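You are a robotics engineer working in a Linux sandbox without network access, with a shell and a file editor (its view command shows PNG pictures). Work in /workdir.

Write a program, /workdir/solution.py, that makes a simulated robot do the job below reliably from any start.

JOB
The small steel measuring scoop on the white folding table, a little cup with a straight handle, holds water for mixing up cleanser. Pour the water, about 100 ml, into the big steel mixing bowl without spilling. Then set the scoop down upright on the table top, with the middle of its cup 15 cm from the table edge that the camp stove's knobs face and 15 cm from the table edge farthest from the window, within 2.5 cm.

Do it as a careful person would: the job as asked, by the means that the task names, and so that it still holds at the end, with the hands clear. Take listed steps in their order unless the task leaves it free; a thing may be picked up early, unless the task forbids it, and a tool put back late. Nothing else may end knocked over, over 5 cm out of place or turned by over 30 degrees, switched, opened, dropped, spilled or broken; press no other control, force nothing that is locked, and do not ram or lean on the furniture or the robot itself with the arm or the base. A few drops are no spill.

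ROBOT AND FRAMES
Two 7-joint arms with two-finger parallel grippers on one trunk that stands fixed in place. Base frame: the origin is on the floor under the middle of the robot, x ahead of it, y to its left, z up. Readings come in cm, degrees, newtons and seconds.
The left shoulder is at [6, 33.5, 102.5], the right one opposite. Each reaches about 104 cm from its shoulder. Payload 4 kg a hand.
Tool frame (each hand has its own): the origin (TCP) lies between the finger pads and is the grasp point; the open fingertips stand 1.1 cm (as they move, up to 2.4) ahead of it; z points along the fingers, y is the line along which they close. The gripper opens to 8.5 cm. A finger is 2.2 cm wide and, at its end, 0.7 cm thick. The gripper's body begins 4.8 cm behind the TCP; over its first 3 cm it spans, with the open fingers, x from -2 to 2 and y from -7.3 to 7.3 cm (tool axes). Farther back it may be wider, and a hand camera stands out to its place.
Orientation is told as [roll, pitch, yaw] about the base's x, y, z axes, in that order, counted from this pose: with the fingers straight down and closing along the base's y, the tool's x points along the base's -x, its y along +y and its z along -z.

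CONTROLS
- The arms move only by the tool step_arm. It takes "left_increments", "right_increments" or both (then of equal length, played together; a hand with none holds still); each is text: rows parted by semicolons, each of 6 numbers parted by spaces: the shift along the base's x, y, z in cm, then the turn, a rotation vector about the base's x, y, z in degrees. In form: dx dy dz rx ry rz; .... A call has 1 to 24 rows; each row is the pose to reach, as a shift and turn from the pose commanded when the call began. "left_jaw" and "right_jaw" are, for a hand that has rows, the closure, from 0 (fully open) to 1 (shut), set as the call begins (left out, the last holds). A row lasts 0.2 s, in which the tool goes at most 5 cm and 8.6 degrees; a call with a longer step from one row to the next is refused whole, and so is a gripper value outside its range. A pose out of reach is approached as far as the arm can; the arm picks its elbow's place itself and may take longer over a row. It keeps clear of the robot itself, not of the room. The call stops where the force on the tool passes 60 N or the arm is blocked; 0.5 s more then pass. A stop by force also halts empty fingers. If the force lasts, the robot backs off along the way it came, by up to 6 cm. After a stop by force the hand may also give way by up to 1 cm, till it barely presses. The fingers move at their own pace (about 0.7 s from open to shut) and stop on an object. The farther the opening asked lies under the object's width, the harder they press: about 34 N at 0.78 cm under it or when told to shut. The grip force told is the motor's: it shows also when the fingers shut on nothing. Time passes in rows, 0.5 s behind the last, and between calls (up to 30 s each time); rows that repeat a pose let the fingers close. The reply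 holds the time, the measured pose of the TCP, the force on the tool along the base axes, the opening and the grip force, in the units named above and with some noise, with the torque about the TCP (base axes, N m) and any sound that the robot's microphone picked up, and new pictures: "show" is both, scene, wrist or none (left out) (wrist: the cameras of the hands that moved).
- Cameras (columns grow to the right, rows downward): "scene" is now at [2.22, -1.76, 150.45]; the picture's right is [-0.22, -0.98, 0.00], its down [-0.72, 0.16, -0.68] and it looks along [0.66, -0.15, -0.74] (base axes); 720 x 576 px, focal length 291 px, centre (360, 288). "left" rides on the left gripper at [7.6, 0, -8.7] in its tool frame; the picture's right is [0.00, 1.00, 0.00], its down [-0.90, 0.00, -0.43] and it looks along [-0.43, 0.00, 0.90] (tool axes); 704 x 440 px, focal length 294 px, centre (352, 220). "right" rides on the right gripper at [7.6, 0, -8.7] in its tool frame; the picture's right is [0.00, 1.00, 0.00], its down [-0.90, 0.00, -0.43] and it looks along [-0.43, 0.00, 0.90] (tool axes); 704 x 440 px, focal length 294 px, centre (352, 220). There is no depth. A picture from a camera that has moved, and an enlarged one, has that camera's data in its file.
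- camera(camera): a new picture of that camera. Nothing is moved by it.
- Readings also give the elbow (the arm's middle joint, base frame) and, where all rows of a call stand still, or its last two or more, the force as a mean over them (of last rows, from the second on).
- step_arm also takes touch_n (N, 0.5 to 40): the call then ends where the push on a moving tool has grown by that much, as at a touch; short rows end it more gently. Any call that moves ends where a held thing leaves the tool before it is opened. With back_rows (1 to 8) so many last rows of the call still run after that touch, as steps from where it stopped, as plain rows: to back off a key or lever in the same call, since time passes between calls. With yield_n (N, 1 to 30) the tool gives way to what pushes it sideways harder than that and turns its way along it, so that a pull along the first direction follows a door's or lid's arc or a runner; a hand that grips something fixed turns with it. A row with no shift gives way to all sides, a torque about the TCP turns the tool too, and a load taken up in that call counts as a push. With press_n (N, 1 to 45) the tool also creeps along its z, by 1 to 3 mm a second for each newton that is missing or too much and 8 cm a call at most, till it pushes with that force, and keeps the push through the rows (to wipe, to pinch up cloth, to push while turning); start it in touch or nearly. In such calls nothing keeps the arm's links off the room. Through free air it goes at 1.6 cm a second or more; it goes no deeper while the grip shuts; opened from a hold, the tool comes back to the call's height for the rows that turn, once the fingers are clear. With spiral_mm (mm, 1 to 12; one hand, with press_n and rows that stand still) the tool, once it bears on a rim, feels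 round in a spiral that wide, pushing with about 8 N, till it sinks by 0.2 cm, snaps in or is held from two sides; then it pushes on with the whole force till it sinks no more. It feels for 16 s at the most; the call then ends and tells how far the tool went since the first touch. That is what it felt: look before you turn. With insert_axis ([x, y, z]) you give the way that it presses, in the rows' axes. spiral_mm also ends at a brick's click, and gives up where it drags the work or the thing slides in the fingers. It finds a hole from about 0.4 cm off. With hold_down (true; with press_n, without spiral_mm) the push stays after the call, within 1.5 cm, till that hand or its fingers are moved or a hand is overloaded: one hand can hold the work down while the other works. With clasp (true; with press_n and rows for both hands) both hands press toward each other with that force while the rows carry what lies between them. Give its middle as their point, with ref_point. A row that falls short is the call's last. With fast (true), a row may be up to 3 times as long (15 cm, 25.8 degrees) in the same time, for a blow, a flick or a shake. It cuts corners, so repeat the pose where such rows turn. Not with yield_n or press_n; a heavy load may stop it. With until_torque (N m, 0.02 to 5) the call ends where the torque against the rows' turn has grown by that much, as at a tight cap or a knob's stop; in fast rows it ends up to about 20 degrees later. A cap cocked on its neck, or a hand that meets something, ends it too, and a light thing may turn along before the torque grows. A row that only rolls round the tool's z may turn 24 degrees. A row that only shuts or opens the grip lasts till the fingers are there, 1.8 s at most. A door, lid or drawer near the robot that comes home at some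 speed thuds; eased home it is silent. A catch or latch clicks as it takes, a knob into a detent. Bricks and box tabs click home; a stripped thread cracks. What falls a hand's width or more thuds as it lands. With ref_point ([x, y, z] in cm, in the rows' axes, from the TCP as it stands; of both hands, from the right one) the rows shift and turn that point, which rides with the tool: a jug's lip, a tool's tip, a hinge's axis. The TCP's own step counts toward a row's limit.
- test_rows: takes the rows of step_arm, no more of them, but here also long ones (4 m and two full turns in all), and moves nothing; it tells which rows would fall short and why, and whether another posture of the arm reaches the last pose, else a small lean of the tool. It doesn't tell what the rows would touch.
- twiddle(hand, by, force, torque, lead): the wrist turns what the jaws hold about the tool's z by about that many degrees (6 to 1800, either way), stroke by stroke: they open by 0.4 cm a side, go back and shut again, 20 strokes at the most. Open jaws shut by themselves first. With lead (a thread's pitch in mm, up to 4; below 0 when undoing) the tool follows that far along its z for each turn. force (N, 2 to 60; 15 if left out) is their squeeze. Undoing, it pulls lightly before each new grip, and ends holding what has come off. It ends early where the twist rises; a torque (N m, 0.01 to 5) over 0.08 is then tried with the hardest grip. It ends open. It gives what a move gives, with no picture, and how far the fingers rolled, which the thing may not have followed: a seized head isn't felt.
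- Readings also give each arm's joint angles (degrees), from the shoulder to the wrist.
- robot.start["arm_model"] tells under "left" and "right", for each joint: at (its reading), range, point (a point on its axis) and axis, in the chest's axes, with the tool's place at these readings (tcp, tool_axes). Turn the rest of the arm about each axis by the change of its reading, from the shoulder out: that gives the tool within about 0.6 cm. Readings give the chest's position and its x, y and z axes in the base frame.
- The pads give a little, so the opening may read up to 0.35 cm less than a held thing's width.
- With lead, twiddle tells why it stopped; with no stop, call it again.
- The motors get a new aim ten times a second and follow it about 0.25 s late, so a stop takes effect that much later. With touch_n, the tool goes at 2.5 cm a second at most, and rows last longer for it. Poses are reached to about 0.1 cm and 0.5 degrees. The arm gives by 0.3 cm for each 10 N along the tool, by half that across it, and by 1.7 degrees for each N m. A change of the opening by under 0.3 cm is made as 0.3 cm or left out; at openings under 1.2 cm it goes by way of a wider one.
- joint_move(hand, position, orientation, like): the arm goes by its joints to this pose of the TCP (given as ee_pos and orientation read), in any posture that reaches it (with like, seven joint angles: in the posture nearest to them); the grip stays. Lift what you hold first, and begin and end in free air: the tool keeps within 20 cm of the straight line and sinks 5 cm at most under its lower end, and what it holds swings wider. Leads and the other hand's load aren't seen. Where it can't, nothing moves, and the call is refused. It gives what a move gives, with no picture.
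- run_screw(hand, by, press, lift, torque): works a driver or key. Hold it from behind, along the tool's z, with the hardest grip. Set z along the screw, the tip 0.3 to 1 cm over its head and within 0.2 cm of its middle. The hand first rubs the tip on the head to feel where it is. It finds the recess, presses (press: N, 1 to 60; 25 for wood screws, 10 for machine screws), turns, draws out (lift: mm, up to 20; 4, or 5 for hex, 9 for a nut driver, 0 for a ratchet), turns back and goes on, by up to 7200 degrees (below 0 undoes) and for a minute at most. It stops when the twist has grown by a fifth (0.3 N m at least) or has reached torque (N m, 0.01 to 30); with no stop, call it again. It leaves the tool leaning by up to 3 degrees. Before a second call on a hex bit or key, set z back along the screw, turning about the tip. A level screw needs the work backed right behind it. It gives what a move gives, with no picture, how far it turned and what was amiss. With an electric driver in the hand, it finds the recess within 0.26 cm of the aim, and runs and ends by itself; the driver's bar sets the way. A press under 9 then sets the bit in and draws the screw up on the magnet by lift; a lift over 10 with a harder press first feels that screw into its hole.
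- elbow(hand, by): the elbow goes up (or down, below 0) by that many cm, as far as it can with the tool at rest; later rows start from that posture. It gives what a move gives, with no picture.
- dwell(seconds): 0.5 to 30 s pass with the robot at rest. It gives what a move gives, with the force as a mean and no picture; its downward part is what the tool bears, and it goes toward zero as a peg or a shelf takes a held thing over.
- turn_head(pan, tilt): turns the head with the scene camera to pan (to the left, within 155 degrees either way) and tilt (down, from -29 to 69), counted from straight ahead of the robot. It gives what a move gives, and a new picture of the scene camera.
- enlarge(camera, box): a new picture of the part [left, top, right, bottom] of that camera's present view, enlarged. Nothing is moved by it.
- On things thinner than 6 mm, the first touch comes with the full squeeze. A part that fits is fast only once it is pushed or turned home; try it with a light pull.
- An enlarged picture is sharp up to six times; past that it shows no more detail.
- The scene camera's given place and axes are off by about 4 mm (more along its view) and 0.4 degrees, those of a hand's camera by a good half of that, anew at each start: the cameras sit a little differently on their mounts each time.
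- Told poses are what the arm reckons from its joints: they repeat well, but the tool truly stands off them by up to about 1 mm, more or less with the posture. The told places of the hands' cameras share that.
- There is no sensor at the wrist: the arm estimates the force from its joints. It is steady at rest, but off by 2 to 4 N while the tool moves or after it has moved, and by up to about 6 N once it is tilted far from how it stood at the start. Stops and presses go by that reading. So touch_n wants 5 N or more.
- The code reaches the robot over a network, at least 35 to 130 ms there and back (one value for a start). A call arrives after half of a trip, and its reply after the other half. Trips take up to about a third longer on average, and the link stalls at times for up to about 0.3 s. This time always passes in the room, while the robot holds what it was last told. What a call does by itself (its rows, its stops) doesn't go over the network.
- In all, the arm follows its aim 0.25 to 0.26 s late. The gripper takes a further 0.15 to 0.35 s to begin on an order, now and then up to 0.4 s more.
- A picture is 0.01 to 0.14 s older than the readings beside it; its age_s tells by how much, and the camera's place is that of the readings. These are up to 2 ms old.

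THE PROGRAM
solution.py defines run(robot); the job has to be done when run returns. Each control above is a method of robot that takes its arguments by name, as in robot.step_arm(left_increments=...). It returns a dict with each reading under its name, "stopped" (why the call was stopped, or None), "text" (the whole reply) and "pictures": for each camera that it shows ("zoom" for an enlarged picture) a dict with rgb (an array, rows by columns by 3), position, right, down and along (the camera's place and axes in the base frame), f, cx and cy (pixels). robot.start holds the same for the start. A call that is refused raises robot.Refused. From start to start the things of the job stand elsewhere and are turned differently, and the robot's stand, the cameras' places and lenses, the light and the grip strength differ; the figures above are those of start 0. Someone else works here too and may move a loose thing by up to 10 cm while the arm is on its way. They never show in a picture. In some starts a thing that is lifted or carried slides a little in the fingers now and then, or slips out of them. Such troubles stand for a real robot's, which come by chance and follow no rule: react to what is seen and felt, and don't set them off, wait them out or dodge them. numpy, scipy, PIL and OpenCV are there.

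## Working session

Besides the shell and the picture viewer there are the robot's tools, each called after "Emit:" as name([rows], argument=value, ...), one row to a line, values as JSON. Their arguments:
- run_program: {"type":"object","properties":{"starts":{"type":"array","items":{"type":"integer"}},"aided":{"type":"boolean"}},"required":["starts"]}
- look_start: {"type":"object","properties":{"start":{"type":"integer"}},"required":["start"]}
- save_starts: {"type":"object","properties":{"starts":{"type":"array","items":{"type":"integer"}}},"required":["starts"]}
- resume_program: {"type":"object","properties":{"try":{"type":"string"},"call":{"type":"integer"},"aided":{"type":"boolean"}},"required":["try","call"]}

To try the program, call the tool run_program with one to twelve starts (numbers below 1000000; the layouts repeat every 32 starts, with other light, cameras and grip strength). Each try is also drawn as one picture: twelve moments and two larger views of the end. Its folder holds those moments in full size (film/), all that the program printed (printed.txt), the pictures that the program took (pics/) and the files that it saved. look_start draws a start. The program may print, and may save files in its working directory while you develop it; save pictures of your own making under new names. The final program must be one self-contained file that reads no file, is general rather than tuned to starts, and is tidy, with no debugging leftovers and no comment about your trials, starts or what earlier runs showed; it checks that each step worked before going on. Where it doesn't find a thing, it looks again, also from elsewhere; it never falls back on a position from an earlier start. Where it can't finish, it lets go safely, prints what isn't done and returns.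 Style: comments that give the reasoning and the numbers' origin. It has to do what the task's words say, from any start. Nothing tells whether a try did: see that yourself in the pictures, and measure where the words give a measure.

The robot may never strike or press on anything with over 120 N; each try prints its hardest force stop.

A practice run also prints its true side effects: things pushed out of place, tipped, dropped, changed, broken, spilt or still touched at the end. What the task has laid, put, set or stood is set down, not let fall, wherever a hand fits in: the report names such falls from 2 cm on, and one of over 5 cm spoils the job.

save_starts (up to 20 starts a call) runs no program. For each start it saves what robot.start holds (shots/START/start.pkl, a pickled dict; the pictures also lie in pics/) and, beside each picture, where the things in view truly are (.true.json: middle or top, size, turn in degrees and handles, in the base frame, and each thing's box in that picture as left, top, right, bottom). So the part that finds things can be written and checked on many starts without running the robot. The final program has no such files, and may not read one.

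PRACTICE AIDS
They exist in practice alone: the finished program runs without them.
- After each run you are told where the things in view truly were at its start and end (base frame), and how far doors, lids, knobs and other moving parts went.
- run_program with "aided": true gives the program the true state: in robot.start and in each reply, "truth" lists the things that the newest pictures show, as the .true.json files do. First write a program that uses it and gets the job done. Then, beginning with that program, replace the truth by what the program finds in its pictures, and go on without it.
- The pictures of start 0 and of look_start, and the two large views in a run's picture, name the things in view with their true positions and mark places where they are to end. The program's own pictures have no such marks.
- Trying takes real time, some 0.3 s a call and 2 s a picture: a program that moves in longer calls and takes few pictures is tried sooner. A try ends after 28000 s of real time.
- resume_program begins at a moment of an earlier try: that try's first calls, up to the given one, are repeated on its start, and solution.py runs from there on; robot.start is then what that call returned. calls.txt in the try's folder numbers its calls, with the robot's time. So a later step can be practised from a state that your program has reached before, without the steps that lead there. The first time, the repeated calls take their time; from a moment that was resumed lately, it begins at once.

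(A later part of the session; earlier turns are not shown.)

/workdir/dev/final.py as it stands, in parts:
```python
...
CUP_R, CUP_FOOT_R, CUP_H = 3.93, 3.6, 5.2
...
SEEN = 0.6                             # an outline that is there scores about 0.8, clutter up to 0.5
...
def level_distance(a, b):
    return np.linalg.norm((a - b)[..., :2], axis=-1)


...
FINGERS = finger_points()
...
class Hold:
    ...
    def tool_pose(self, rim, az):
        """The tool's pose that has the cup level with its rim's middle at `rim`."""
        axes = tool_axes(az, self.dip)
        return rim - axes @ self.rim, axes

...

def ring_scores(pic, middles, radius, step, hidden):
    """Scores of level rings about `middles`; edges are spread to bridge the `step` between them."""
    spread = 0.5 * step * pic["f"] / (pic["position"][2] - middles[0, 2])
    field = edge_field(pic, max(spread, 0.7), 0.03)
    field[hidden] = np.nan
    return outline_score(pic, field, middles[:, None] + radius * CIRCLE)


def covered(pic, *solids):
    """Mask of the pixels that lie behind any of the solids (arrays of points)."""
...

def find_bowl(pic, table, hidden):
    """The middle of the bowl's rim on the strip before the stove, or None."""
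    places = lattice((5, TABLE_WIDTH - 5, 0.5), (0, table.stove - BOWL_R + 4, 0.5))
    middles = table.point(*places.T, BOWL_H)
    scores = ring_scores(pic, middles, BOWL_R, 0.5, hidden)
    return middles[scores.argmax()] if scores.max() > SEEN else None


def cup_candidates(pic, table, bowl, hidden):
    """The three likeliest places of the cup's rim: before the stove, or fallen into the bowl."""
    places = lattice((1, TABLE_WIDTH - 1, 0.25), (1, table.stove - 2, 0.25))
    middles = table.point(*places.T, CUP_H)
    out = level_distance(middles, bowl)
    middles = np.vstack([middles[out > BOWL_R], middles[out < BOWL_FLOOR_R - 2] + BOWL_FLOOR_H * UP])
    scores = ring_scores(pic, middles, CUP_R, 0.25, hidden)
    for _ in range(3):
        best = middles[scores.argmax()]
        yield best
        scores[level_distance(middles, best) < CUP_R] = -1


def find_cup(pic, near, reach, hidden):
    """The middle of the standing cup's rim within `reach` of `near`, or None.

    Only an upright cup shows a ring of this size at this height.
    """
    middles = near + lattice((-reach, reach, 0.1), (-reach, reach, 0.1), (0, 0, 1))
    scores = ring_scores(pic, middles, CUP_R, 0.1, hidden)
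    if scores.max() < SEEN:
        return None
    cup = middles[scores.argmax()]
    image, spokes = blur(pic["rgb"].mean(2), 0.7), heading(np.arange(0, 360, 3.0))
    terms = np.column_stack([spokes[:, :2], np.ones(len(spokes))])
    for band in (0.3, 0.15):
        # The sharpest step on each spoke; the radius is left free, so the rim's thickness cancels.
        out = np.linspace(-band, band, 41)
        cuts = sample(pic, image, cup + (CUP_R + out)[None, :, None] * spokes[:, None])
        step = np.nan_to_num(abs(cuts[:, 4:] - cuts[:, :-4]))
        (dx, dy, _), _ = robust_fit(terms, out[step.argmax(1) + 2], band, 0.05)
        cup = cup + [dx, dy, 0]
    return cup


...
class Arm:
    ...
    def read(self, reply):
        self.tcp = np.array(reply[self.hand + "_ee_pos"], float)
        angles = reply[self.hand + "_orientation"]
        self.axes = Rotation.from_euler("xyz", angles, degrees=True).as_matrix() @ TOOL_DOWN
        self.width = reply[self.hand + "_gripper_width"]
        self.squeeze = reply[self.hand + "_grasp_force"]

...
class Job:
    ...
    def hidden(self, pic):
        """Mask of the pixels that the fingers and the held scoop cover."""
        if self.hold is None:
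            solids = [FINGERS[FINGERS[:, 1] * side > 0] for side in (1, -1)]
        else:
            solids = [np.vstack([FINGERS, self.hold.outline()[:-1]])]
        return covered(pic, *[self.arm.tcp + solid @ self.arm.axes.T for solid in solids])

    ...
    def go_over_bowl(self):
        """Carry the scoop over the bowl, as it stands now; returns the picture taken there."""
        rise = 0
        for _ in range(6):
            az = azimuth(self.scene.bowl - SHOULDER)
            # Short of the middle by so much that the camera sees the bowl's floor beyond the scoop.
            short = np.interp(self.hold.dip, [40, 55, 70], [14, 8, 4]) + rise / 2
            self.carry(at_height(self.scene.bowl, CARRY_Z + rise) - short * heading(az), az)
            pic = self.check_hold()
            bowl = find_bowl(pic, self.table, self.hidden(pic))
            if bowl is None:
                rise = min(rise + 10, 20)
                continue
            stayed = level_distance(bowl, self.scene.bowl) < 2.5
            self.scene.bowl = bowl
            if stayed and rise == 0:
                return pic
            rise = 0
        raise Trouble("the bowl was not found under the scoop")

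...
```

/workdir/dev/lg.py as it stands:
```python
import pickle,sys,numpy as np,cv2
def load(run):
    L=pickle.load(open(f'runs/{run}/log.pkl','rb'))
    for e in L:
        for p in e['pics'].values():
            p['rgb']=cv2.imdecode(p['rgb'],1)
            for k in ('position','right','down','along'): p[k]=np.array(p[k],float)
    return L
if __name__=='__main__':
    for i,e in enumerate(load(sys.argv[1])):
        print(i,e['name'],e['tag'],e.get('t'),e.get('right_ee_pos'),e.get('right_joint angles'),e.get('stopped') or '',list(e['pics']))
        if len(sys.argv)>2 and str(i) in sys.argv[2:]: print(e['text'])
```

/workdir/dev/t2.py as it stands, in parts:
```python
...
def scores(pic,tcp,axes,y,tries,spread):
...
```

```bash
cd /workdir; cp dev/final.py dev/final_031.py; python3 - <<'EOF'
p='dev/final.py'; s=open(p).read()
def rep(a,b):
    global s
    assert s.count(a)==1,(s.count(a),a)
    s=s.replace(a,b)
rep('''def ring_scores(pic, middles, radius, step, hidden):
    """Scores of level rings about `middles`; edges are spread to bridge the `step` between them."""
    spread = 0.5 * step * pic["f"]''','''def ring_scores(pic, middles, radius, slack, hidden):
    """Scores of level rings about `middles`; edges are spread to bridge a misfit of `slack` cm."""
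    spread = 0.5 * slack * pic["f"]''')
rep('''    scores = ring_scores(pic, middles, CUP_R, 0.1, hidden)
''','''    scores = ring_scores(pic, middles, CUP_R, 0.2, hidden)      # the rim's own thickness
''')
rep('''def find_bowl(pic, table, hidden):
    """The middle of the bowl's rim on the strip before the stove, or None."""
''','''def find_bowl(pic, table, hidden, last=None):
    """The middle of the bowl's rim on the strip before the stove, or None.

    A half-hidden rim will do if, of all the strip, it fits best where the bowl was `last` seen.
    """
''')
rep('''    return middles[scores.argmax()] if scores.max() > SEEN else None
''','''    best = middles[scores.argmax()]
    return best if scores.max() > SEEN or (last is not None and level_distance(best, last) < 2) else None
''')
rep('''            bowl = find_bowl(pic, self.table, self.hidden(pic))
''','''            bowl = find_bowl(pic, self.table, self.hidden(pic), last=self.scene.bowl)
''')
open(p,'w').write(s)
EOF
awk 'length>106{print FILENAME": "FNR": "length}' dev/final.py
cat > dev/bw2.py <<'EOF'
# over-bowl pictures of the unaided run with start 30, and cup accuracy old against new
import sys,glob,json,numpy as np,cv2; sys.path.insert(0,'dev')
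import final as N, final_031 as O
from lg import load
from per import tool_pose,truecup
E=[]
for r in sorted(glob.glob('runs/028*')+glob.glob('runs/029*')):
    L=load(r[5:]); last=None
    for i,e in enumerate(L):
        if e.get('right_ee_pos'): last=e
        if e['name']=='camera' and e['tag'].endswith('slide_in') and last['right_ee_pos'][2]>79:
            pic=e['pics']['right']; p,R=tool_pose(last); hid=N.covered(pic,*[p+N.FINGERS[N.FINGERS[:,1]*s>0]@R.T for s in(1,-1)])
            c=e['state']['scene']['cup']; E.append(np.linalg.norm(N.find_cup(pic,c,1.5,hid)-O.find_cup(pic,c,1.5,hid)))
print(len(E),np.round(np.percentile(E,[50,90,100]),3))
EOF
python3 dev/bw2.py; cp dev/final.py solution.py
```

```text
56 [0.    0.006 0.053]
```

Emit:
run_program(starts=[136,145,135,141,142,129,54,55,62,63,53,59])

```text
start 136: the program ran to its end; ended at 247 s after 157 calls; force stops 0; side effects: none; picture: runs/032_start136/film.png
truly, at the start (base frame, cm): measuring cup middle [71.4, 9.2, 76.6], turned 135.0 degrees; steel mixing bowl middle [82.7, -24.4, 77.9], turned -45.0 degrees; glass pot lid middle [79.4, 30.9, 103.9], turned -97.0 degrees; left wind shield middle [69.6, 47.4, 90.1], turned to 0.0 degrees (shut 90.0, open 0.0); stock pot middle [79.4, 30.7, 92.0], turned -45.0 degrees; left burner knob middle [71.8, 15.4, 78.8], turned to 0.0 degrees (shut 0.0, open 160.0); berry skin middle [52.7, -2.3, 74.2], turned -5.0 degrees; igniter button middle [78.5, 9.2, 79.2], slid to -0.0 (shut 0.0, open 0.6); stove grate middle [86.4, 23.8, 81.4], turned -45.0 degrees
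truly, at the end (base frame, cm): measuring cup middle [52.7, 14.6, 76.6], turned 95.0 degrees; steel mixing bowl middle [82.7, -24.4, 77.9], turned -45.0 degrees; berry skin middle [52.7, -2.3, 74.2], turned -5.0 degrees; berry skin middle [50.1, -3.4, 74.0], turned -4.0 degrees; igniter button middle [78.5, 9.2, 79.2], slid to -0.0 (shut 0.0, open 0.6); left burner knob middle [71.8, 15.4, 78.8], turned to 0.0 degrees (shut 0.0, open 160.0)
truly, parts that move: left wind shield turns from 90 (shut) to 0 (open) degrees: 0 at the start, 0 to 0 on the way, 0 at the end; left burner knob turns from 0 (shut) to 160 (open) degrees: 0 at the start, 0 to 0 on the way, 0 at the end; igniter button slides from 0 (shut) to 6 (open) mm: -0 at the start, -0 to -0 on the way, -0 at the end; right burner knob turns from 0 (shut) to 160 (open) degrees: 0 at the start, 0 to 0 on the way, 0 at the end; right wind shield turns from 90 (shut) to 0 (open) degrees: 0 at the start, 0 to 0 on the way, 0 at the end; stove lid turns from 0 (shut) to 90 (open) degrees: 90 at the start, 90 to 90 on the way, 90 at the end
The scoop stands 15.1 cm from the knobs' edge and 15.3 cm from the edge farthest from the window.
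The scoop slipped out of the fingers 1 time(s): water may be spilt.
The water is in the bowl.

start 145: the program ran to its end; ended at 95 s after 50 calls; force stops 0; side effects: none; picture: runs/032_start145/film.png
truly, at the start (base frame, cm): measuring cup middle [56.8, 13.4, 76.6], turned 135.0 degrees; steel mixing bowl middle [75.6, -24.4, 77.9], turned -45.0 degrees; glass pot lid middle [72.3, 30.9, 103.9], turned -97.0 degrees; berry skin middle [45.6, -2.3, 74.2], turned -5.0 degrees; left burner knob middle [64.8, 15.4, 78.8], turned to 0.0 degrees (shut 0.0, open 160.0); stock pot middle [72.4, 30.7, 92.0], turned -45.0 degrees; igniter button middle [71.4, 9.2, 79.2], slid to -0.0 (shut 0.0, open 0.6); left wind shield middle [62.5, 47.4, 90.1], turned to 0.0 degrees (shut 90.0, open 0.0)
truly, at the end (base frame, cm): measuring cup middle [45.6, 14.6, 76.6], turned 97.0 degrees; steel mixing bowl middle [75.6, -24.4, 77.9], turned -45.0 degrees; berry skin middle [45.6, -2.3, 74.2], turned -5.0 degrees; left wind shield middle [62.5, 47.4, 90.1], turned to 0.0 degrees (shut 90.0, open 0.0); igniter button middle [71.4, 9.2, 79.2], slid to -0.0 (shut 0.0, open 0.6); left burner knob middle [64.8, 15.4, 78.8], turned to 0.0 degrees (shut 0.0, open 160.0)
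truly, parts that move: left burner knob turns from 0 (shut) to 160 (open) degrees: 0 at the start, 0 to 0 on the way, 0 at the end; igniter button slides from 0 (shut) to 6 (open) mm: -0 at the start, -0 to -0 on the way, -0 at the end; left wind shield turns from 90 (shut) to 0 (open) degrees: 0 at the start, 0 to 0 on the way, 0 at the end; right burner knob turns from 0 (shut) to 160 (open) degrees: 0 at the start, 0 to 0 on the way, 0 at the end; right wind shield turns from 90 (shut) to 0 (open) degrees: 0 at the start, 0 to 0 on the way, 0 at the end; stove lid turns from 0 (shut) to 90 (open) degrees: 90 at the start, 90 to 90 on the way, 90 at the end
The scoop stands 15.2 cm from the knobs' edge and 15.3 cm from the edge farthest from the window.
The water is in the bowl.

start 135: the program ran to its end; ended at 95 s after 49 calls; force stops 0; side effects: none; picture: runs/032_start135/film.png
truly, at the start (base frame, cm): measuring cup middle [53.4, -5.8, 76.6], turned 135.0 degrees; steel mixing bowl middle [75.6, -17.3, 77.9], turned -45.0 degrees; glass pot lid middle [72.3, 38.0, 103.9], turned -97.0 degrees; berry skin middle [45.6, 4.8, 74.2], turned -5.0 degrees; left burner knob middle [64.8, 22.5, 78.8], turned to 0.0 degrees (shut 0.0, open 160.0); stock pot middle [72.4, 37.8, 92.0], turned -45.0 degrees; igniter button middle [71.4, 16.3, 79.2], slid to -0.0 (shut 0.0, open 0.6)
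truly, at the end (base frame, cm): measuring cup middle [41.9, 15.7, 76.6], turned -154.0 degrees; steel mixing bowl middle [75.6, -17.3, 77.9], turned -45.0 degrees; berry skin middle [45.6, 4.8, 74.2], turned -5.0 degrees; berry skin middle [43.0, 3.6, 74.0], turned -4.0 degrees; igniter button middle [71.4, 16.3, 79.2], slid to -0.0 (shut 0.0, open 0.6); left wind shield middle [62.5, 54.4, 90.1], turned to 0.0 degrees (shut 90.0, open 0.0); left burner knob middle [64.8, 22.5, 78.8], turned to 0.0 degrees (shut 0.0, open 160.0)
truly, parts that move: left burner knob turns from 0 (shut) to 160 (open) degrees: 0 at the start, 0 to 0 on the way, 0 at the end; igniter button slides from 0 (shut) to 6 (open) mm: -0 at the start, -0 to -0 on the way, -0 at the end; left wind shield turns from 90 (shut) to 0 (open) degrees: 0 at the start, 0 to 0 on the way, 0 at the end; right burner knob turns from 0 (shut) to 160 (open) degrees: 0 at the start, 0 to 0 on the way, 0 at the end; right wind shield turns from 90 (shut) to 0 (open) degrees: 0 at the start, 0 to 0 on the way, 0 at the end
The scoop stands 15.1 cm from the knobs' edge and 14.9 cm from the edge farthest from the window.
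The water is in the bowl.

start 141: the program ran to its end; ended at 94 s after 50 calls; force stops 0; side effects: none; picture: runs/032_start141/film.png
truly, at the start (base frame, cm): measuring cup middle [58.8, -0.4, 76.6], turned 135.0 degrees; steel mixing bowl middle [79.1, -13.8, 77.9], turned -45.0 degrees; berry skin middle [49.1, 8.3, 74.2], turned -5.0 degrees; left burner knob middle [68.3, 26.0, 78.8], turned to 0.0 degrees (shut 0.0, open 160.0); glass pot lid middle [75.9, 41.5, 103.9], turned -97.0 degrees; igniter button middle [74.9, 19.8, 79.2], slid to -0.0 (shut 0.0, open 0.6)
truly, at the end (base frame, cm): measuring cup middle [45.2, 19.1, 76.6], turned -154.0 degrees; steel mixing bowl middle [79.1, -13.8, 77.9], turned -45.0 degrees; berry skin middle [49.1, 8.3, 74.2], turned -5.0 degrees; berry skin middle [46.6, 7.2, 74.0], turned -4.0 degrees; igniter button middle [74.9, 19.8, 79.2], slid to -0.0 (shut 0.0, open 0.6); left burner knob middle [68.3, 26.0, 78.8], turned to 0.0 degrees (shut 0.0, open 160.0)
truly, parts that move: left burner knob turns from 0 (shut) to 160 (open) degrees: 0 at the start, 0 to 0 on the way, 0 at the end; igniter button slides from 0 (shut) to 6 (open) mm: -0 at the start, -0 to -0 on the way, -0 at the end; right burner knob turns from 0 (shut) to 160 (open) degrees: 0 at the start, 0 to 0 on the way, 0 at the end; right wind shield turns from 90 (shut) to 0 (open) degrees: 0 at the start, 0 to 0 on the way, 0 at the end; left wind shield turns from 90 (shut) to 0 (open) degrees: 0 at the start, 0 to 0 on the way, 0 at the end
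The scoop stands 14.9 cm from the knobs' edge and 15.0 cm from the edge farthest from the window.
The water is in the bowl.

start 142: the program ran to its end; ended at 89 s after 49 calls; force stops 0; side effects: none; picture: runs/032_start142/film.png
truly, at the start (base frame, cm): measuring cup middle [60.4, 13.0, 76.6], turned 135.0 degrees; steel mixing bowl middle [72.9, -11.5, 77.9], turned 133.0 degrees; glass pot lid middle [72.3, 38.0, 103.9], turned -97.0 degrees; left burner knob middle [64.8, 22.5, 78.8], turned to 0.0 degrees (shut 0.0, open 160.0); berry skin middle [45.6, 4.8, 74.2], turned -5.0 degrees; stock pot middle [72.4, 37.8, 92.0], turned -45.0 degrees; left wind shield middle [62.5, 54.4, 90.1], turned to 0.0 degrees (shut 90.0, open 0.0); igniter button middle [71.4, 16.2, 79.2], slid to -0.0 (shut 0.0, open 0.6)
truly, at the end (base frame, cm): measuring cup middle [41.9, 15.6, 76.6], turned -152.0 degrees; steel mixing bowl middle [72.9, -11.5, 77.9], turned 134.0 degrees; berry skin middle [45.6, 4.8, 74.2], turned -5.0 degrees; left wind shield middle [62.5, 54.4, 90.1], turned to 0.0 degrees (shut 90.0, open 0.0); igniter button middle [71.4, 16.2, 79.2], slid to -0.0 (shut 0.0, open 0.6); left burner knob middle [64.8, 22.5, 78.8], turned to 0.0 degrees (shut 0.0, open 160.0)
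truly, parts that move: left burner knob turns from 0 (shut) to 160 (open) degrees: 0 at the start, 0 to 0 on the way, 0 at the end; left wind shield turns from 90 (shut) to 0 (open) degrees: 0 at the start, 0 to 0 on the way, 0 at the end; igniter button slides from 0 (shut) to 6 (open) mm: -0 at the start, -0 to -0 on the way, -0 at the end; right burner knob turns from 0 (shut) to 160 (open) degrees: 0 at the start, 0 to 0 on the way, 0 at the end; right wind shield turns from 90 (shut) to 0 (open) degrees: 0 at the start, 0 to 0 on the way, 0 at the end
The scoop stands 15.1 cm from the knobs' edge and 15.1 cm from the edge farthest from the window.
The water is in the bowl.

start 129: the program ran to its end; ended at 95 s after 50 calls; force stops 0; side effects: none; picture: runs/032_start129/film.png
truly, at the start (base frame, cm): measuring cup middle [64.5, 10.4, 76.6], turned 135.0 degrees; steel mixing bowl middle [84.2, -19.7, 77.9], turned 49.0 degrees; glass pot lid middle [79.4, 30.9, 103.9], turned -97.0 degrees
truly, at the end (base frame, cm): measuring cup middle [52.4, 14.8, 76.6], turned 94.0 degrees; steel mixing bowl middle [84.2, -19.7, 77.9], turned 49.0 degrees; berry skin middle [52.7, -2.3, 74.2], turned -5.0 degrees; igniter button middle [78.5, 9.2, 79.2], slid to -0.0 (shut 0.0, open 0.6); left burner knob middle [71.8, 15.4, 78.8], turned to 0.0 degrees (shut 0.0, open 160.0)
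truly, parts that move: igniter button slides from 0 (shut) to 6 (open) mm: -0 at the start, -0 to -0 on the way, -0 at the end; right burner knob turns from 0 (shut) to 160 (open) degrees: 0 at the start, 0 to 0 on the way, 0 at the end; left burner knob turns from 0 (shut) to 160 (open) degrees: 0 at the start, 0 to 0 on the way, 0 at the end; right wind shield turns from 90 (shut) to 0 (open) degrees: 0 at the start, 0 to 0 on the way, 0 at the end; left wind shield turns from 90 (shut) to 0 (open) degrees: 0 at the start, 0 to 0 on the way, 0 at the end; stove lid turns from 0 (shut) to 90 (open) degrees: 90 at the start, 90 to 90 on the way, 90 at the end
The scoop stands 15.1 cm from the knobs' edge and 15.0 cm from the edge farthest from the window.
The water is in the bowl.

start 54: the program ran to its end; ended at 199 s after 122 calls; force stops 0; side effects: spilled 27 ml or g; something was spilt; picture: runs/032_start54/film.png
truly, at the start (base frame, cm): measuring cup middle [60.9, 25.4, 76.6], turned 135.0 degrees; steel mixing bowl middle [79.1, -13.8, 77.9], turned -45.0 degrees; glass pot lid middle [75.9, 41.5, 103.9], turned -97.0 degrees; left burner knob middle [68.3, 26.0, 78.8], turned to 0.0 degrees (shut 0.0, open 160.0)
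truly, at the end (base frame, cm): measuring cup middle [48.6, 24.9, 76.6], turned 102.0 degrees; steel mixing bowl middle [79.1, -13.8, 77.9], turned -45.0 degrees; berry skin middle [49.1, 8.3, 74.2], turned -5.0 degrees; igniter button middle [74.9, 19.8, 79.2], slid to -0.0 (shut 0.0, open 0.6); left burner knob middle [68.3, 26.0, 78.8], turned to 0.0 degrees (shut 0.0, open 160.0)
truly, parts that move: left burner knob turns from 0 (shut) to 160 (open) degrees: 0 at the start, 0 to 0 on the way, 0 at the end; igniter button slides from 0 (shut) to 6 (open) mm: -0 at the start, -0 to -0 on the way, -0 at the end; right burner knob turns from 0 (shut) to 160 (open) degrees: 0 at the start, 0 to 0 on the way, 0 at the end; left wind shield turns from 90 (shut) to 0 (open) degrees: 0 at the start, 0 to 0 on the way, 0 at the end; right wind shield turns from 90 (shut) to 0 (open) degrees: 0 at the start, 0 to 0 on the way, 0 at the end; stove lid turns from 0 (shut) to 90 (open) degrees: 90 at the start, 90 to 90 on the way, 90 at the end
The scoop stands 14.9 cm from the knobs' edge and 15.3 cm from the edge farthest from the window.
The scoop slipped out of the fingers 1 time(s): water may be spilt.
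The water is in the bowl.

start 55: the program ran to its end; ended at 92 s after 49 calls; force stops 0; side effects: none; picture: runs/032_start55/film.png
truly, at the start (base frame, cm): measuring cup middle [50.1, 21.2, 76.6], turned 135.0 degrees; steel mixing bowl middle [71.9, -18.1, 77.9], turned 61.0 degrees; glass pot lid middle [72.3, 30.9, 103.9], turned -97.0 degrees; berry skin middle [45.6, -2.3, 74.2], turned -5.0 degrees; stock pot middle [72.4, 30.7, 92.0], turned -45.0 degrees; left burner knob middle [64.8, 15.4, 78.8], turned to 0.0 degrees (shut 0.0, open 160.0); left wind shield middle [62.5, 47.4, 90.1], turned to 0.0 degrees (shut 90.0, open 0.0)
truly, at the end (base frame, cm): measuring cup middle [45.0, 14.7, 76.6], turned 99.0 degrees; steel mixing bowl middle [71.9, -18.1, 77.9], turned 61.0 degrees; berry skin middle [45.6, -2.3, 74.2], turned -5.0 degrees; left wind shield middle [62.5, 47.4, 90.1], turned to 0.0 degrees (shut 90.0, open 0.0); igniter button middle [71.4, 9.2, 79.2], slid to -0.0 (shut 0.0, open 0.6); left burner knob middle [64.8, 15.4, 78.8], turned to 0.0 degrees (shut 0.0, open 160.0)
truly, parts that move: left burner knob turns from 0 (shut) to 160 (open) degrees: 0 at the start, 0 to 0 on the way, 0 at the end; left wind shield turns from 90 (shut) to 0 (open) degrees: 0 at the start, 0 to 0 on the way, 0 at the end; igniter button slides from 0 (shut) to 6 (open) mm: -0 at the start, -0 to -0 on the way, -0 at the end; right burner knob turns from 0 (shut) to 160 (open) degrees: 0 at the start, 0 to 0 on the way, 0 at the end; stove lid turns from 0 (shut) to 90 (open) degrees: 90 at the start, 90 to 90 on the way, 90 at the end; right wind shield turns from 90 (shut) to 0 (open) degrees: 0 at the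 start, 0 to 0 on the way, 0 at the end
The scoop stands 15.0 cm from the knobs' edge and 15.0 cm from the edge farthest from the window.
The water is in the bowl.

start 62: the program ran to its end; ended at 89 s after 48 calls; force stops 0; side effects: none; picture: runs/032_start62/film.png
truly, at the start (base frame, cm): measuring cup middle [48.7, 10.7, 76.6], turned 135.0 degrees; steel mixing bowl middle [75.6, -17.3, 77.9], turned -45.0 degrees; glass pot lid middle [72.3, 38.0, 103.9], turned -97.0 degrees; stock pot middle [72.4, 37.8, 92.0], turned -45.0 degrees; left burner knob middle [64.8, 22.5, 78.8], turned to 0.0 degrees (shut 0.0, open 160.0); berry skin middle [45.6, 4.8, 74.2], turned -5.0 degrees; left wind shield middle [62.5, 54.4, 90.1], turned to 0.0 degrees (shut 90.0, open 0.0); igniter button middle [71.4, 16.2, 79.2], slid to -0.0 (shut 0.0, open 0.6); stove grate middle [79.4, 30.9, 81.4], turned -45.0 degrees; camp stove middle [79.8, 30.3, 78.6], turned -45.0 degrees; right burner knob middle [77.6, 9.7, 78.8], turned to 0.0 degrees (shut 0.0, open 160.0)
truly, at the end (base frame, cm): measuring cup middle [44.6, 21.6, 76.6], turned 102.0 degrees; steel mixing bowl middle [75.6, -17.3, 77.9], turned -45.0 degrees; berry skin middle [45.6, 4.8, 74.2], turned -5.0 degrees; left wind shield middle [62.5, 54.4, 90.1], turned to 0.0 degrees (shut 90.0, open 0.0); igniter button middle [71.4, 16.2, 79.2], slid to -0.0 (shut 0.0, open 0.6); left burner knob middle [64.8, 22.5, 78.8], turned to 0.0 degrees (shut 0.0, open 160.0)
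truly, parts that move: left burner knob turns from 0 (shut) to 160 (open) degrees: 0 at the start, 0 to 0 on the way, 0 at the end; left wind shield turns from 90 (shut) to 0 (open) degrees: 0 at the start, 0 to 0 on the way, 0 at the end; igniter button slides from 0 (shut) to 6 (open) mm: -0 at the start, -0 to -0 on the way, -0 at the end; right burner knob turns from 0 (shut) to 160 (open) degrees: 0 at the start, 0 to 0 on the way, 0 at the end; right wind shield turns from 90 (shut) to 0 (open) degrees: 0 at the start, 0 to 0 on the way, 0 at the end
The scoop stands 14.8 cm from the knobs' edge and 14.9 cm from the edge farthest from the window.
The water is in the bowl.

start 63: the program ran to its end; ended at 95 s after 49 calls; force stops 0; side effects: none; picture: runs/032_start63/film.png
truly, at the start (base frame, cm): measuring cup middle [54.3, 26.8, 76.6], turned 135.0 degrees; steel mixing bowl middle [79.1, -20.8, 77.9], turned -45.0 degrees; glass pot lid middle [75.9, 34.5, 103.9], turned -97.0 degrees; stock pot middle [75.9, 34.3, 92.0], turned -45.0 degrees; left wind shield middle [66.0, 50.9, 90.1], turned to 0.0 degrees (shut 90.0, open 0.0); left burner knob middle [68.3, 19.0, 78.8], turned to 0.0 degrees (shut 0.0, open 160.0); berry skin middle [49.1, 1.3, 74.2], turned -5.0 degrees; igniter button middle [74.9, 12.7, 79.2], slid to -0.0 (shut 0.0, open 0.6); stove grate middle [82.9, 27.4, 81.4], turned -45.0 degrees; camp stove middle [83.3, 26.8, 78.6], turned -45.0 degrees
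truly, at the end (base frame, cm): measuring cup middle [48.5, 18.0, 76.6], turned 102.0 degrees; steel mixing bowl middle [79.1, -20.8, 77.9], turned -45.0 degrees; berry skin middle [49.1, 1.3, 74.2], turned -5.0 degrees; igniter button middle [74.9, 12.7, 79.2], slid to -0.0 (shut 0.0, open 0.6); left burner knob middle [68.3, 19.0, 78.8], turned to 0.0 degrees (shut 0.0, open 160.0)
truly, parts that move: left wind shield turns from 90 (shut) to 0 (open) degrees: 0 at the start, 0 to 0 on the way, 0 at the end; left burner knob turns from 0 (shut) to 160 (open) degrees: 0 at the start, 0 to 0 on the way, 0 at the end; igniter button slides from 0 (shut) to 6 (open) mm: -0 at the start, -0 to -0 on the way, -0 at the end; right burner knob turns from 0 (shut) to 160 (open) degrees: 0 at the start, 0 to 0 on the way, 0 at the end; stove lid turns from 0 (shut) to 90 (open) degrees: 90 at the start, 90 to 90 on the way, 90 at the end; right wind shield turns from 90 (shut) to 0 (open) degrees: 0 at the start, 0 to 0 on the way, 0 at the end
The scoop stands 14.9 cm from the knobs' edge and 15.1 cm from the edge farthest from the window.
The water is in the bowl.

start 53: the program ran to its end; ended at 90 s after 49 calls; force stops 0; side effects: none; picture: runs/032_start53/film.png
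truly, at the start (base frame, cm): measuring cup middle [56.1, -13.2, 76.6], turned 135.0 degrees; steel mixing bowl middle [79.1, -27.9, 77.9], turned -45.0 degrees; glass pot lid middle [75.9, 27.4, 103.9], turned -97.0 degrees; left burner knob middle [68.3, 11.9, 78.8], turned to 0.0 degrees (shut 0.0, open 160.0); berry skin middle [49.1, -5.8, 74.2], turned -5.0 degrees; stock pot middle [75.9, 27.2, 92.0], turned -45.0 degrees
truly, at the end (base frame, cm): measuring cup middle [45.2, 5.8, 76.6], turned -163.0 degrees; steel mixing bowl middle [79.1, -27.9, 77.9], turned -45.0 degrees; berry skin middle [49.1, -5.8, 74.2], turned -5.0 degrees; igniter button middle [74.9, 5.7, 79.2], slid to -0.0 (shut 0.0, open 0.6); left burner knob middle [68.3, 11.9, 78.8], turned to 0.0 degrees (shut 0.0, open 160.0)
truly, parts that move: left burner knob turns from 0 (shut) to 160 (open) degrees: 0 at the start, 0 to 0 on the way, 0 at the end; igniter button slides from 0 (shut) to 6 (open) mm: -0 at the start, -0 to -0 on the way, -0 at the end; right burner knob turns from 0 (shut) to 160 (open) degrees: 0 at the start, 0 to 0 on the way, 0 at the end; right wind shield turns from 90 (shut) to 0 (open) degrees: 0 at the start, 0 to 0 on the way, 0 at the end; left wind shield turns from 90 (shut) to 0 (open) degrees: 0 at the start, 0 to 0 on the way, 0 at the end
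The scoop stands 15.1 cm from the knobs' edge and 15.0 cm from the edge farthest from the window.
The water is in the bowl.

start 59: the program ran to its end; ended at 88 s after 49 calls; force stops 0; side effects: none; picture: runs/032_start59/film.png
truly, at the start (base frame, cm): measuring cup middle [59.9, 8.1, 76.6], turned 135.0 degrees; steel mixing bowl middle [73.1, -17.3, 77.9], turned 49.0 degrees; glass pot lid middle [72.3, 30.9, 103.9], turned -97.0 degrees; stock pot middle [72.4, 30.7, 92.0], turned -45.0 degrees; left wind shield middle [62.5, 47.4, 90.1], turned to 0.0 degrees (shut 90.0, open 0.0); left burner knob middle [64.8, 15.4, 78.8], turned to 0.0 degrees (shut 0.0, open 160.0); berry skin middle [45.6, -2.3, 74.2], turned -5.0 degrees; stove grate middle [79.4, 23.8, 81.4], turned -45.0 degrees; igniter button middle [71.4, 9.2, 79.2], slid to -0.0 (shut 0.0, open 0.6); camp stove middle [79.8, 23.2, 78.6], turned -45.0 degrees
truly, at the end (base frame, cm): measuring cup middle [42.0, 8.8, 76.6], turned -157.0 degrees; steel mixing bowl middle [73.1, -17.3, 77.9], turned 49.0 degrees; berry skin middle [45.6, -2.3, 74.2], turned -5.0 degrees; left wind shield middle [62.5, 47.4, 90.1], turned to 0.0 degrees (shut 90.0, open 0.0); igniter button middle [71.4, 9.2, 79.2], slid to -0.0 (shut 0.0, open 0.6); left burner knob middle [64.8, 15.4, 78.8], turned to 0.0 degrees (shut 0.0, open 160.0)
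truly, parts that move: left wind shield turns from 90 (shut) to 0 (open) degrees: 0 at the start, 0 to 0 on the way, 0 at the end; left burner knob turns from 0 (shut) to 160 (open) degrees: 0 at the start, 0 to 0 on the way, 0 at the end; igniter button slides from 0 (shut) to 6 (open) mm: -0 at the start, -0 to -0 on the way, -0 at the end; right burner knob turns from 0 (shut) to 160 (open) degrees: 0 at the start, 0 to 0 on the way, 0 at the end; right wind shield turns from 90 (shut) to 0 (open) degrees: 0 at the start, 0 to 0 on the way, 0 at the end; stove lid turns from 0 (shut) to 90 (open) degrees: 90 at the start, 90 to 90 on the way, 90 at the end
The scoop stands 15.1 cm from the knobs' edge and 15.1 cm from the edge farthest from the window.
The water is in the bowl.
```

```bash
cd /workdir; for s in 54 136; do echo == $s; awk '{printf "%s:%s@%s ",$1,substr($4,1,4),$2}' runs/032_start$s/calls.txt; echo; done
python3 - <<'EOF'
import glob,json,cv2,numpy as np
for s in (54,136):
    ims=[]
    for f in sorted(glob.glob(f'runs/032_start{s}/pics/*_right.png')):
        j=json.load(open(f[:-4]+'.json')); z=j['position'][2]
        if z>101: continue
        im=cv2.resize(cv2.imread(f)[100:440,122:582],(230,170)); cv2.putText(im,f.split('/')[-1][:3]+f' z{z:.1f}',(3,15),0,0.5,(0,255,255),2); ims.append(im)
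    while len(ims)%7: ims.append(np.zeros_like(ims[0]))
    cv2.imwrite(f'/tmp/s{s}.png',np.vstack([np.hstack(ims[k:k+7]) for k in range(0,len(ims),7)]))
EOF
```

```text
== 54
1:step@4.9 2:turn@6.1 3:join@13.8 4:came@14.0 5:join@15.1 6:came@15.2 7:enla@15.6 8:test@16.0 9:step@19.2 10:came@19.3 11:step@22.0 12:came@22.1 13:step@23.4 14:step@26.8 15:came@26.9 16:step@28.8 17:came@28.9 18:step@31.5 19:came@31.7 20:step@33.0 21:came@33.1 22:step@34.5 23:came@34.6 24:step@36.9 25:step@38.5 26:step@41.4 27:step@43.4 28:join@45.9 29:came@46.0 30:enla@46.6 31:enla@46.8 32:test@47.3 33:step@50.5 34:came@50.6 35:step@53.3 36:came@53.4 37:step@54.6 38:step@58.1 39:came@58.3 40:step@60.0 41:came@60.1 42:step@62.0 43:came@62.1 44:step@67.0 45:came@67.1 46:step@68.7 47:came@69.0 48:step@70.7 49:came@70.8 50:step@74.9 51:step@76.5 52:step@79.3 53:step@81.3 54:join@83.7 55:came@83.8 56:enla@84.2 57:enla@84.5 58:test@84.8 59:step@88.2 60:came@88.3 61:step@90.9 62:came@91.0 63:step@92.2 64:step@95.6 65:came@95.7 66:step@97.8 67:came@97.9 68:step@99.8 69:came@100.0 70:step@104.2 71:dwel@105.3 72:step@106.6 73:step@107.8 74:step@109.6 75:step@112.4 76:step@113.7 77:join@116.1 78:came@116.2 79:enla@116.7 80:enla@117.0 81:test@117.4 82:step@120.7 83:came@120.9 84:step@123.5 85:came@123.6 86:step@124.9 87:step@128.3 88:came@128.4 89:step@130.3 90:came@130.5 91:step@132.4 92:came@132.5 93:step@137.4 94:came@137.6 95:step@143.3 96:step@144.9 97:came@145.0 98:test@145.6 99:step@147.4 100:step@152.8 101:step@158.4 102:step@162.7 103:dwel@164.8 104:came@164.9 105:step@166.3 106:step@172.0 107:step@174.6 108:step@176.5 109:came@176.6 110:step@181.8 111:came@181.9 112:step@184.0 113:came@184.1 114:step@185.6 115:came@185.7 116:step@189.2 117:step@190.8 118:step@193.6 119:step@195.8 120:join@198.6 121:came@198.7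 122:enla@199.2 
== 136
1:step@3.4 2:turn@4.6 3:join@11.8 4:came@11.9 5:join@12.9 6:came@13.0 7:enla@13.4 8:test@13.8 9:step@17.1 10:came@17.2 11:step@19.9 12:came@19.9 13:step@21.1 14:step@24.5 15:came@24.6 16:step@27.1 17:came@27.2 18:step@29.1 19:came@29.2 20:step@33.8 21:came@33.9 22:step@39.4 23:came@39.5 24:test@40.0 25:step@41.9 26:step@47.8 27:step@53.3 28:step@57.5 29:dwel@59.6 30:came@59.7 31:step@61.0 32:step@66.3 33:step@69.0 34:step@70.8 35:came@70.8 36:step@75.8 37:dwel@76.9 38:step@78.1 39:step@79.3 40:step@81.1 41:step@83.9 42:step@85.1 43:join@87.8 44:came@87.9 45:enla@88.4 46:test@88.8 47:step@91.6 48:came@91.7 49:step@94.3 50:came@94.4 51:step@96.8 52:join@99.0 53:came@99.1 54:enla@99.5 55:test@99.9 56:step@103.1 57:came@103.2 58:step@105.8 59:came@106.0 60:step@107.2 61:step@110.6 62:came@110.7 63:step@113.0 64:came@113.1 65:step@115.6 66:came@115.8 67:step@117.3 68:came@117.4 69:step@118.6 70:came@118.7 71:step@121.0 72:step@122.6 73:step@125.4 74:step@127.4 75:join@129.7 76:came@130.0 77:enla@130.5 78:enla@130.7 79:test@131.2 80:step@134.0 81:came@134.1 82:step@136.7 83:came@136.8 84:step@138.0 85:step@141.4 86:came@141.5 87:step@144.1 88:came@144.2 89:step@146.1 90:came@146.2 91:step@151.2 92:came@151.3 93:step@153.0 94:came@153.1 95:step@155.2 96:came@155.3 97:step@158.6 98:step@160.2 99:step@163.0 100:step@164.8 101:join@167.6 102:came@167.7 103:enla@168.1 104:enla@168.3 105:test@168.9 106:step@171.7 107:came@172.0 108:step@174.6 109:came@174.7 110:step@175.9 111:step@179.3 112:came@179.4 113:step@181.5 114:came@181.6 115:step@183.5 116:came@183.6 117:step@188.5 118:came@188.6 119:step@190.5 120:came@190.6 121:step@192.8 122:came@192.8 123:step@196.2 124:step@197.8 125:step@200.6 126:step@202.6 127:join@205.4 128:came@205.6 129:enla@206.1 130:test@206.6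 131:step@209.3 132:came@209.4 133:step@212.1 134:came@212.2 135:step@213.4 136:step@216.8 137:came@216.9 138:step@219.5 139:came@219.6 140:step@221.7 141:came@221.8 142:step@226.7 143:came@226.8 144:step@229.7 145:came@229.8 146:step@231.9 147:came@232.1 148:step@233.6 149:came@233.7 150:step@236.4 151:step@238.1 152:step@240.8 153:step@242.8 154:join@246.1 155:came@246.2 156:enla@246.7 157:enla@246.9 
```

View /tmp/s54.png

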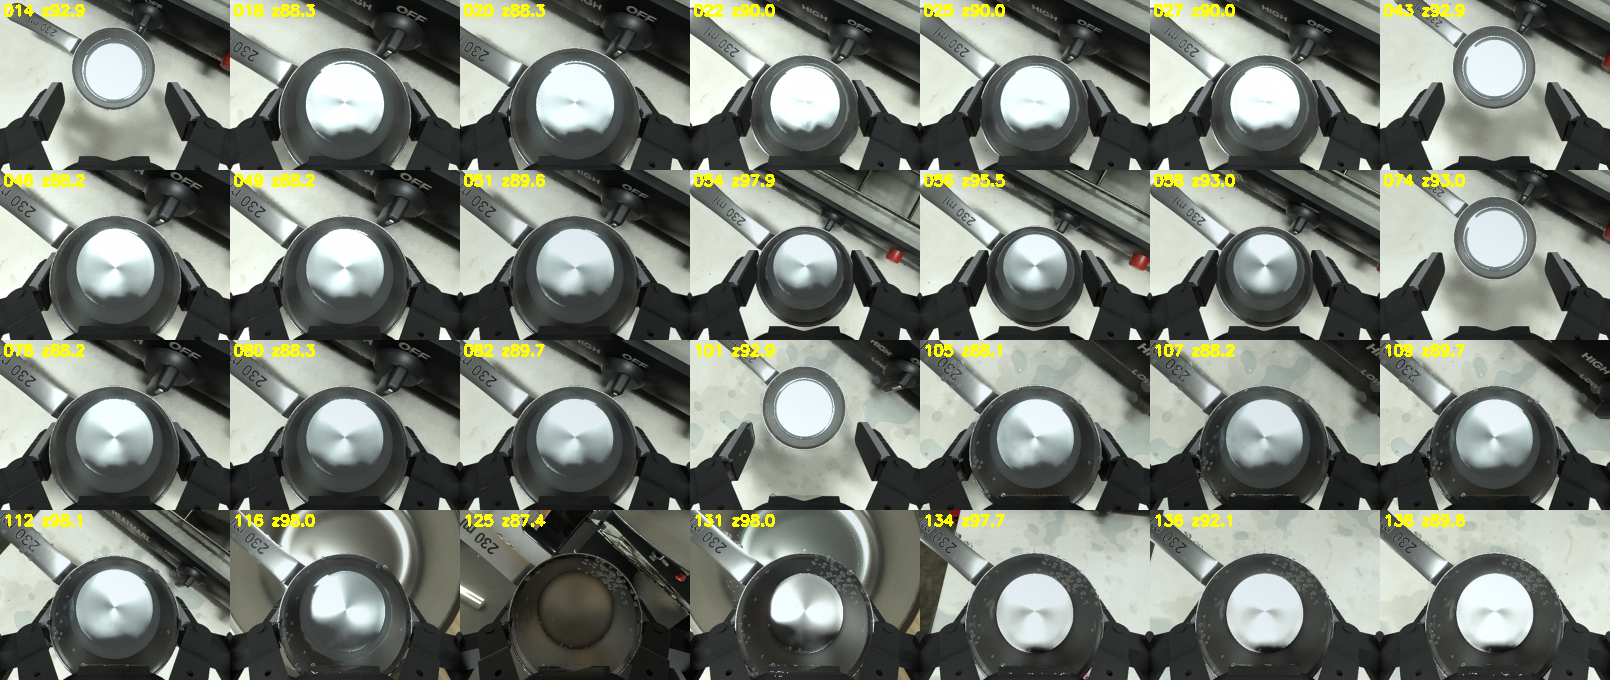

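View /tmp/s136.png

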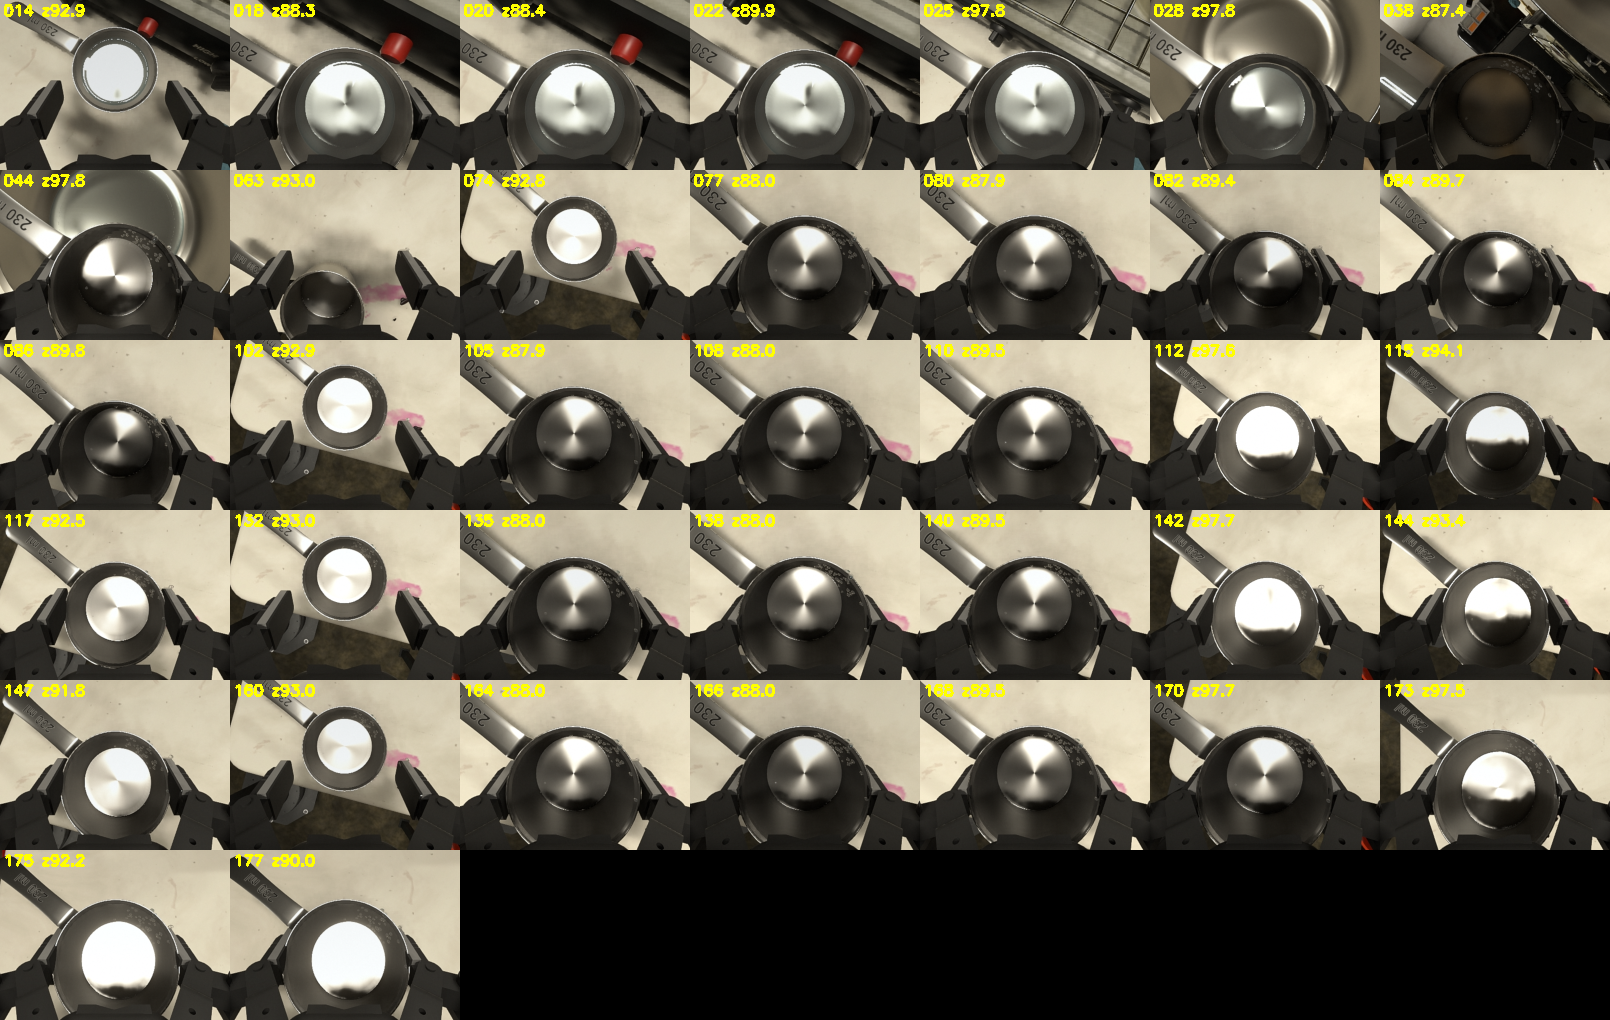

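```bash
cd /workdir && cmp dev/final.py solution.py && echo same && ls runs | tail -15 && ls runs/$(ls runs | tail -1) && wc -l solution.py
```

```text
same
031_start29
031_start30
031_start31
032_start129
032_start135
032_start136
032_start141
032_start142
032_start145
032_start53
032_start54
032_start55
032_start59
032_start62
032_start63
calls.txt
film
film.png
pics
printed.txt
solution.py
952 solution.py
```

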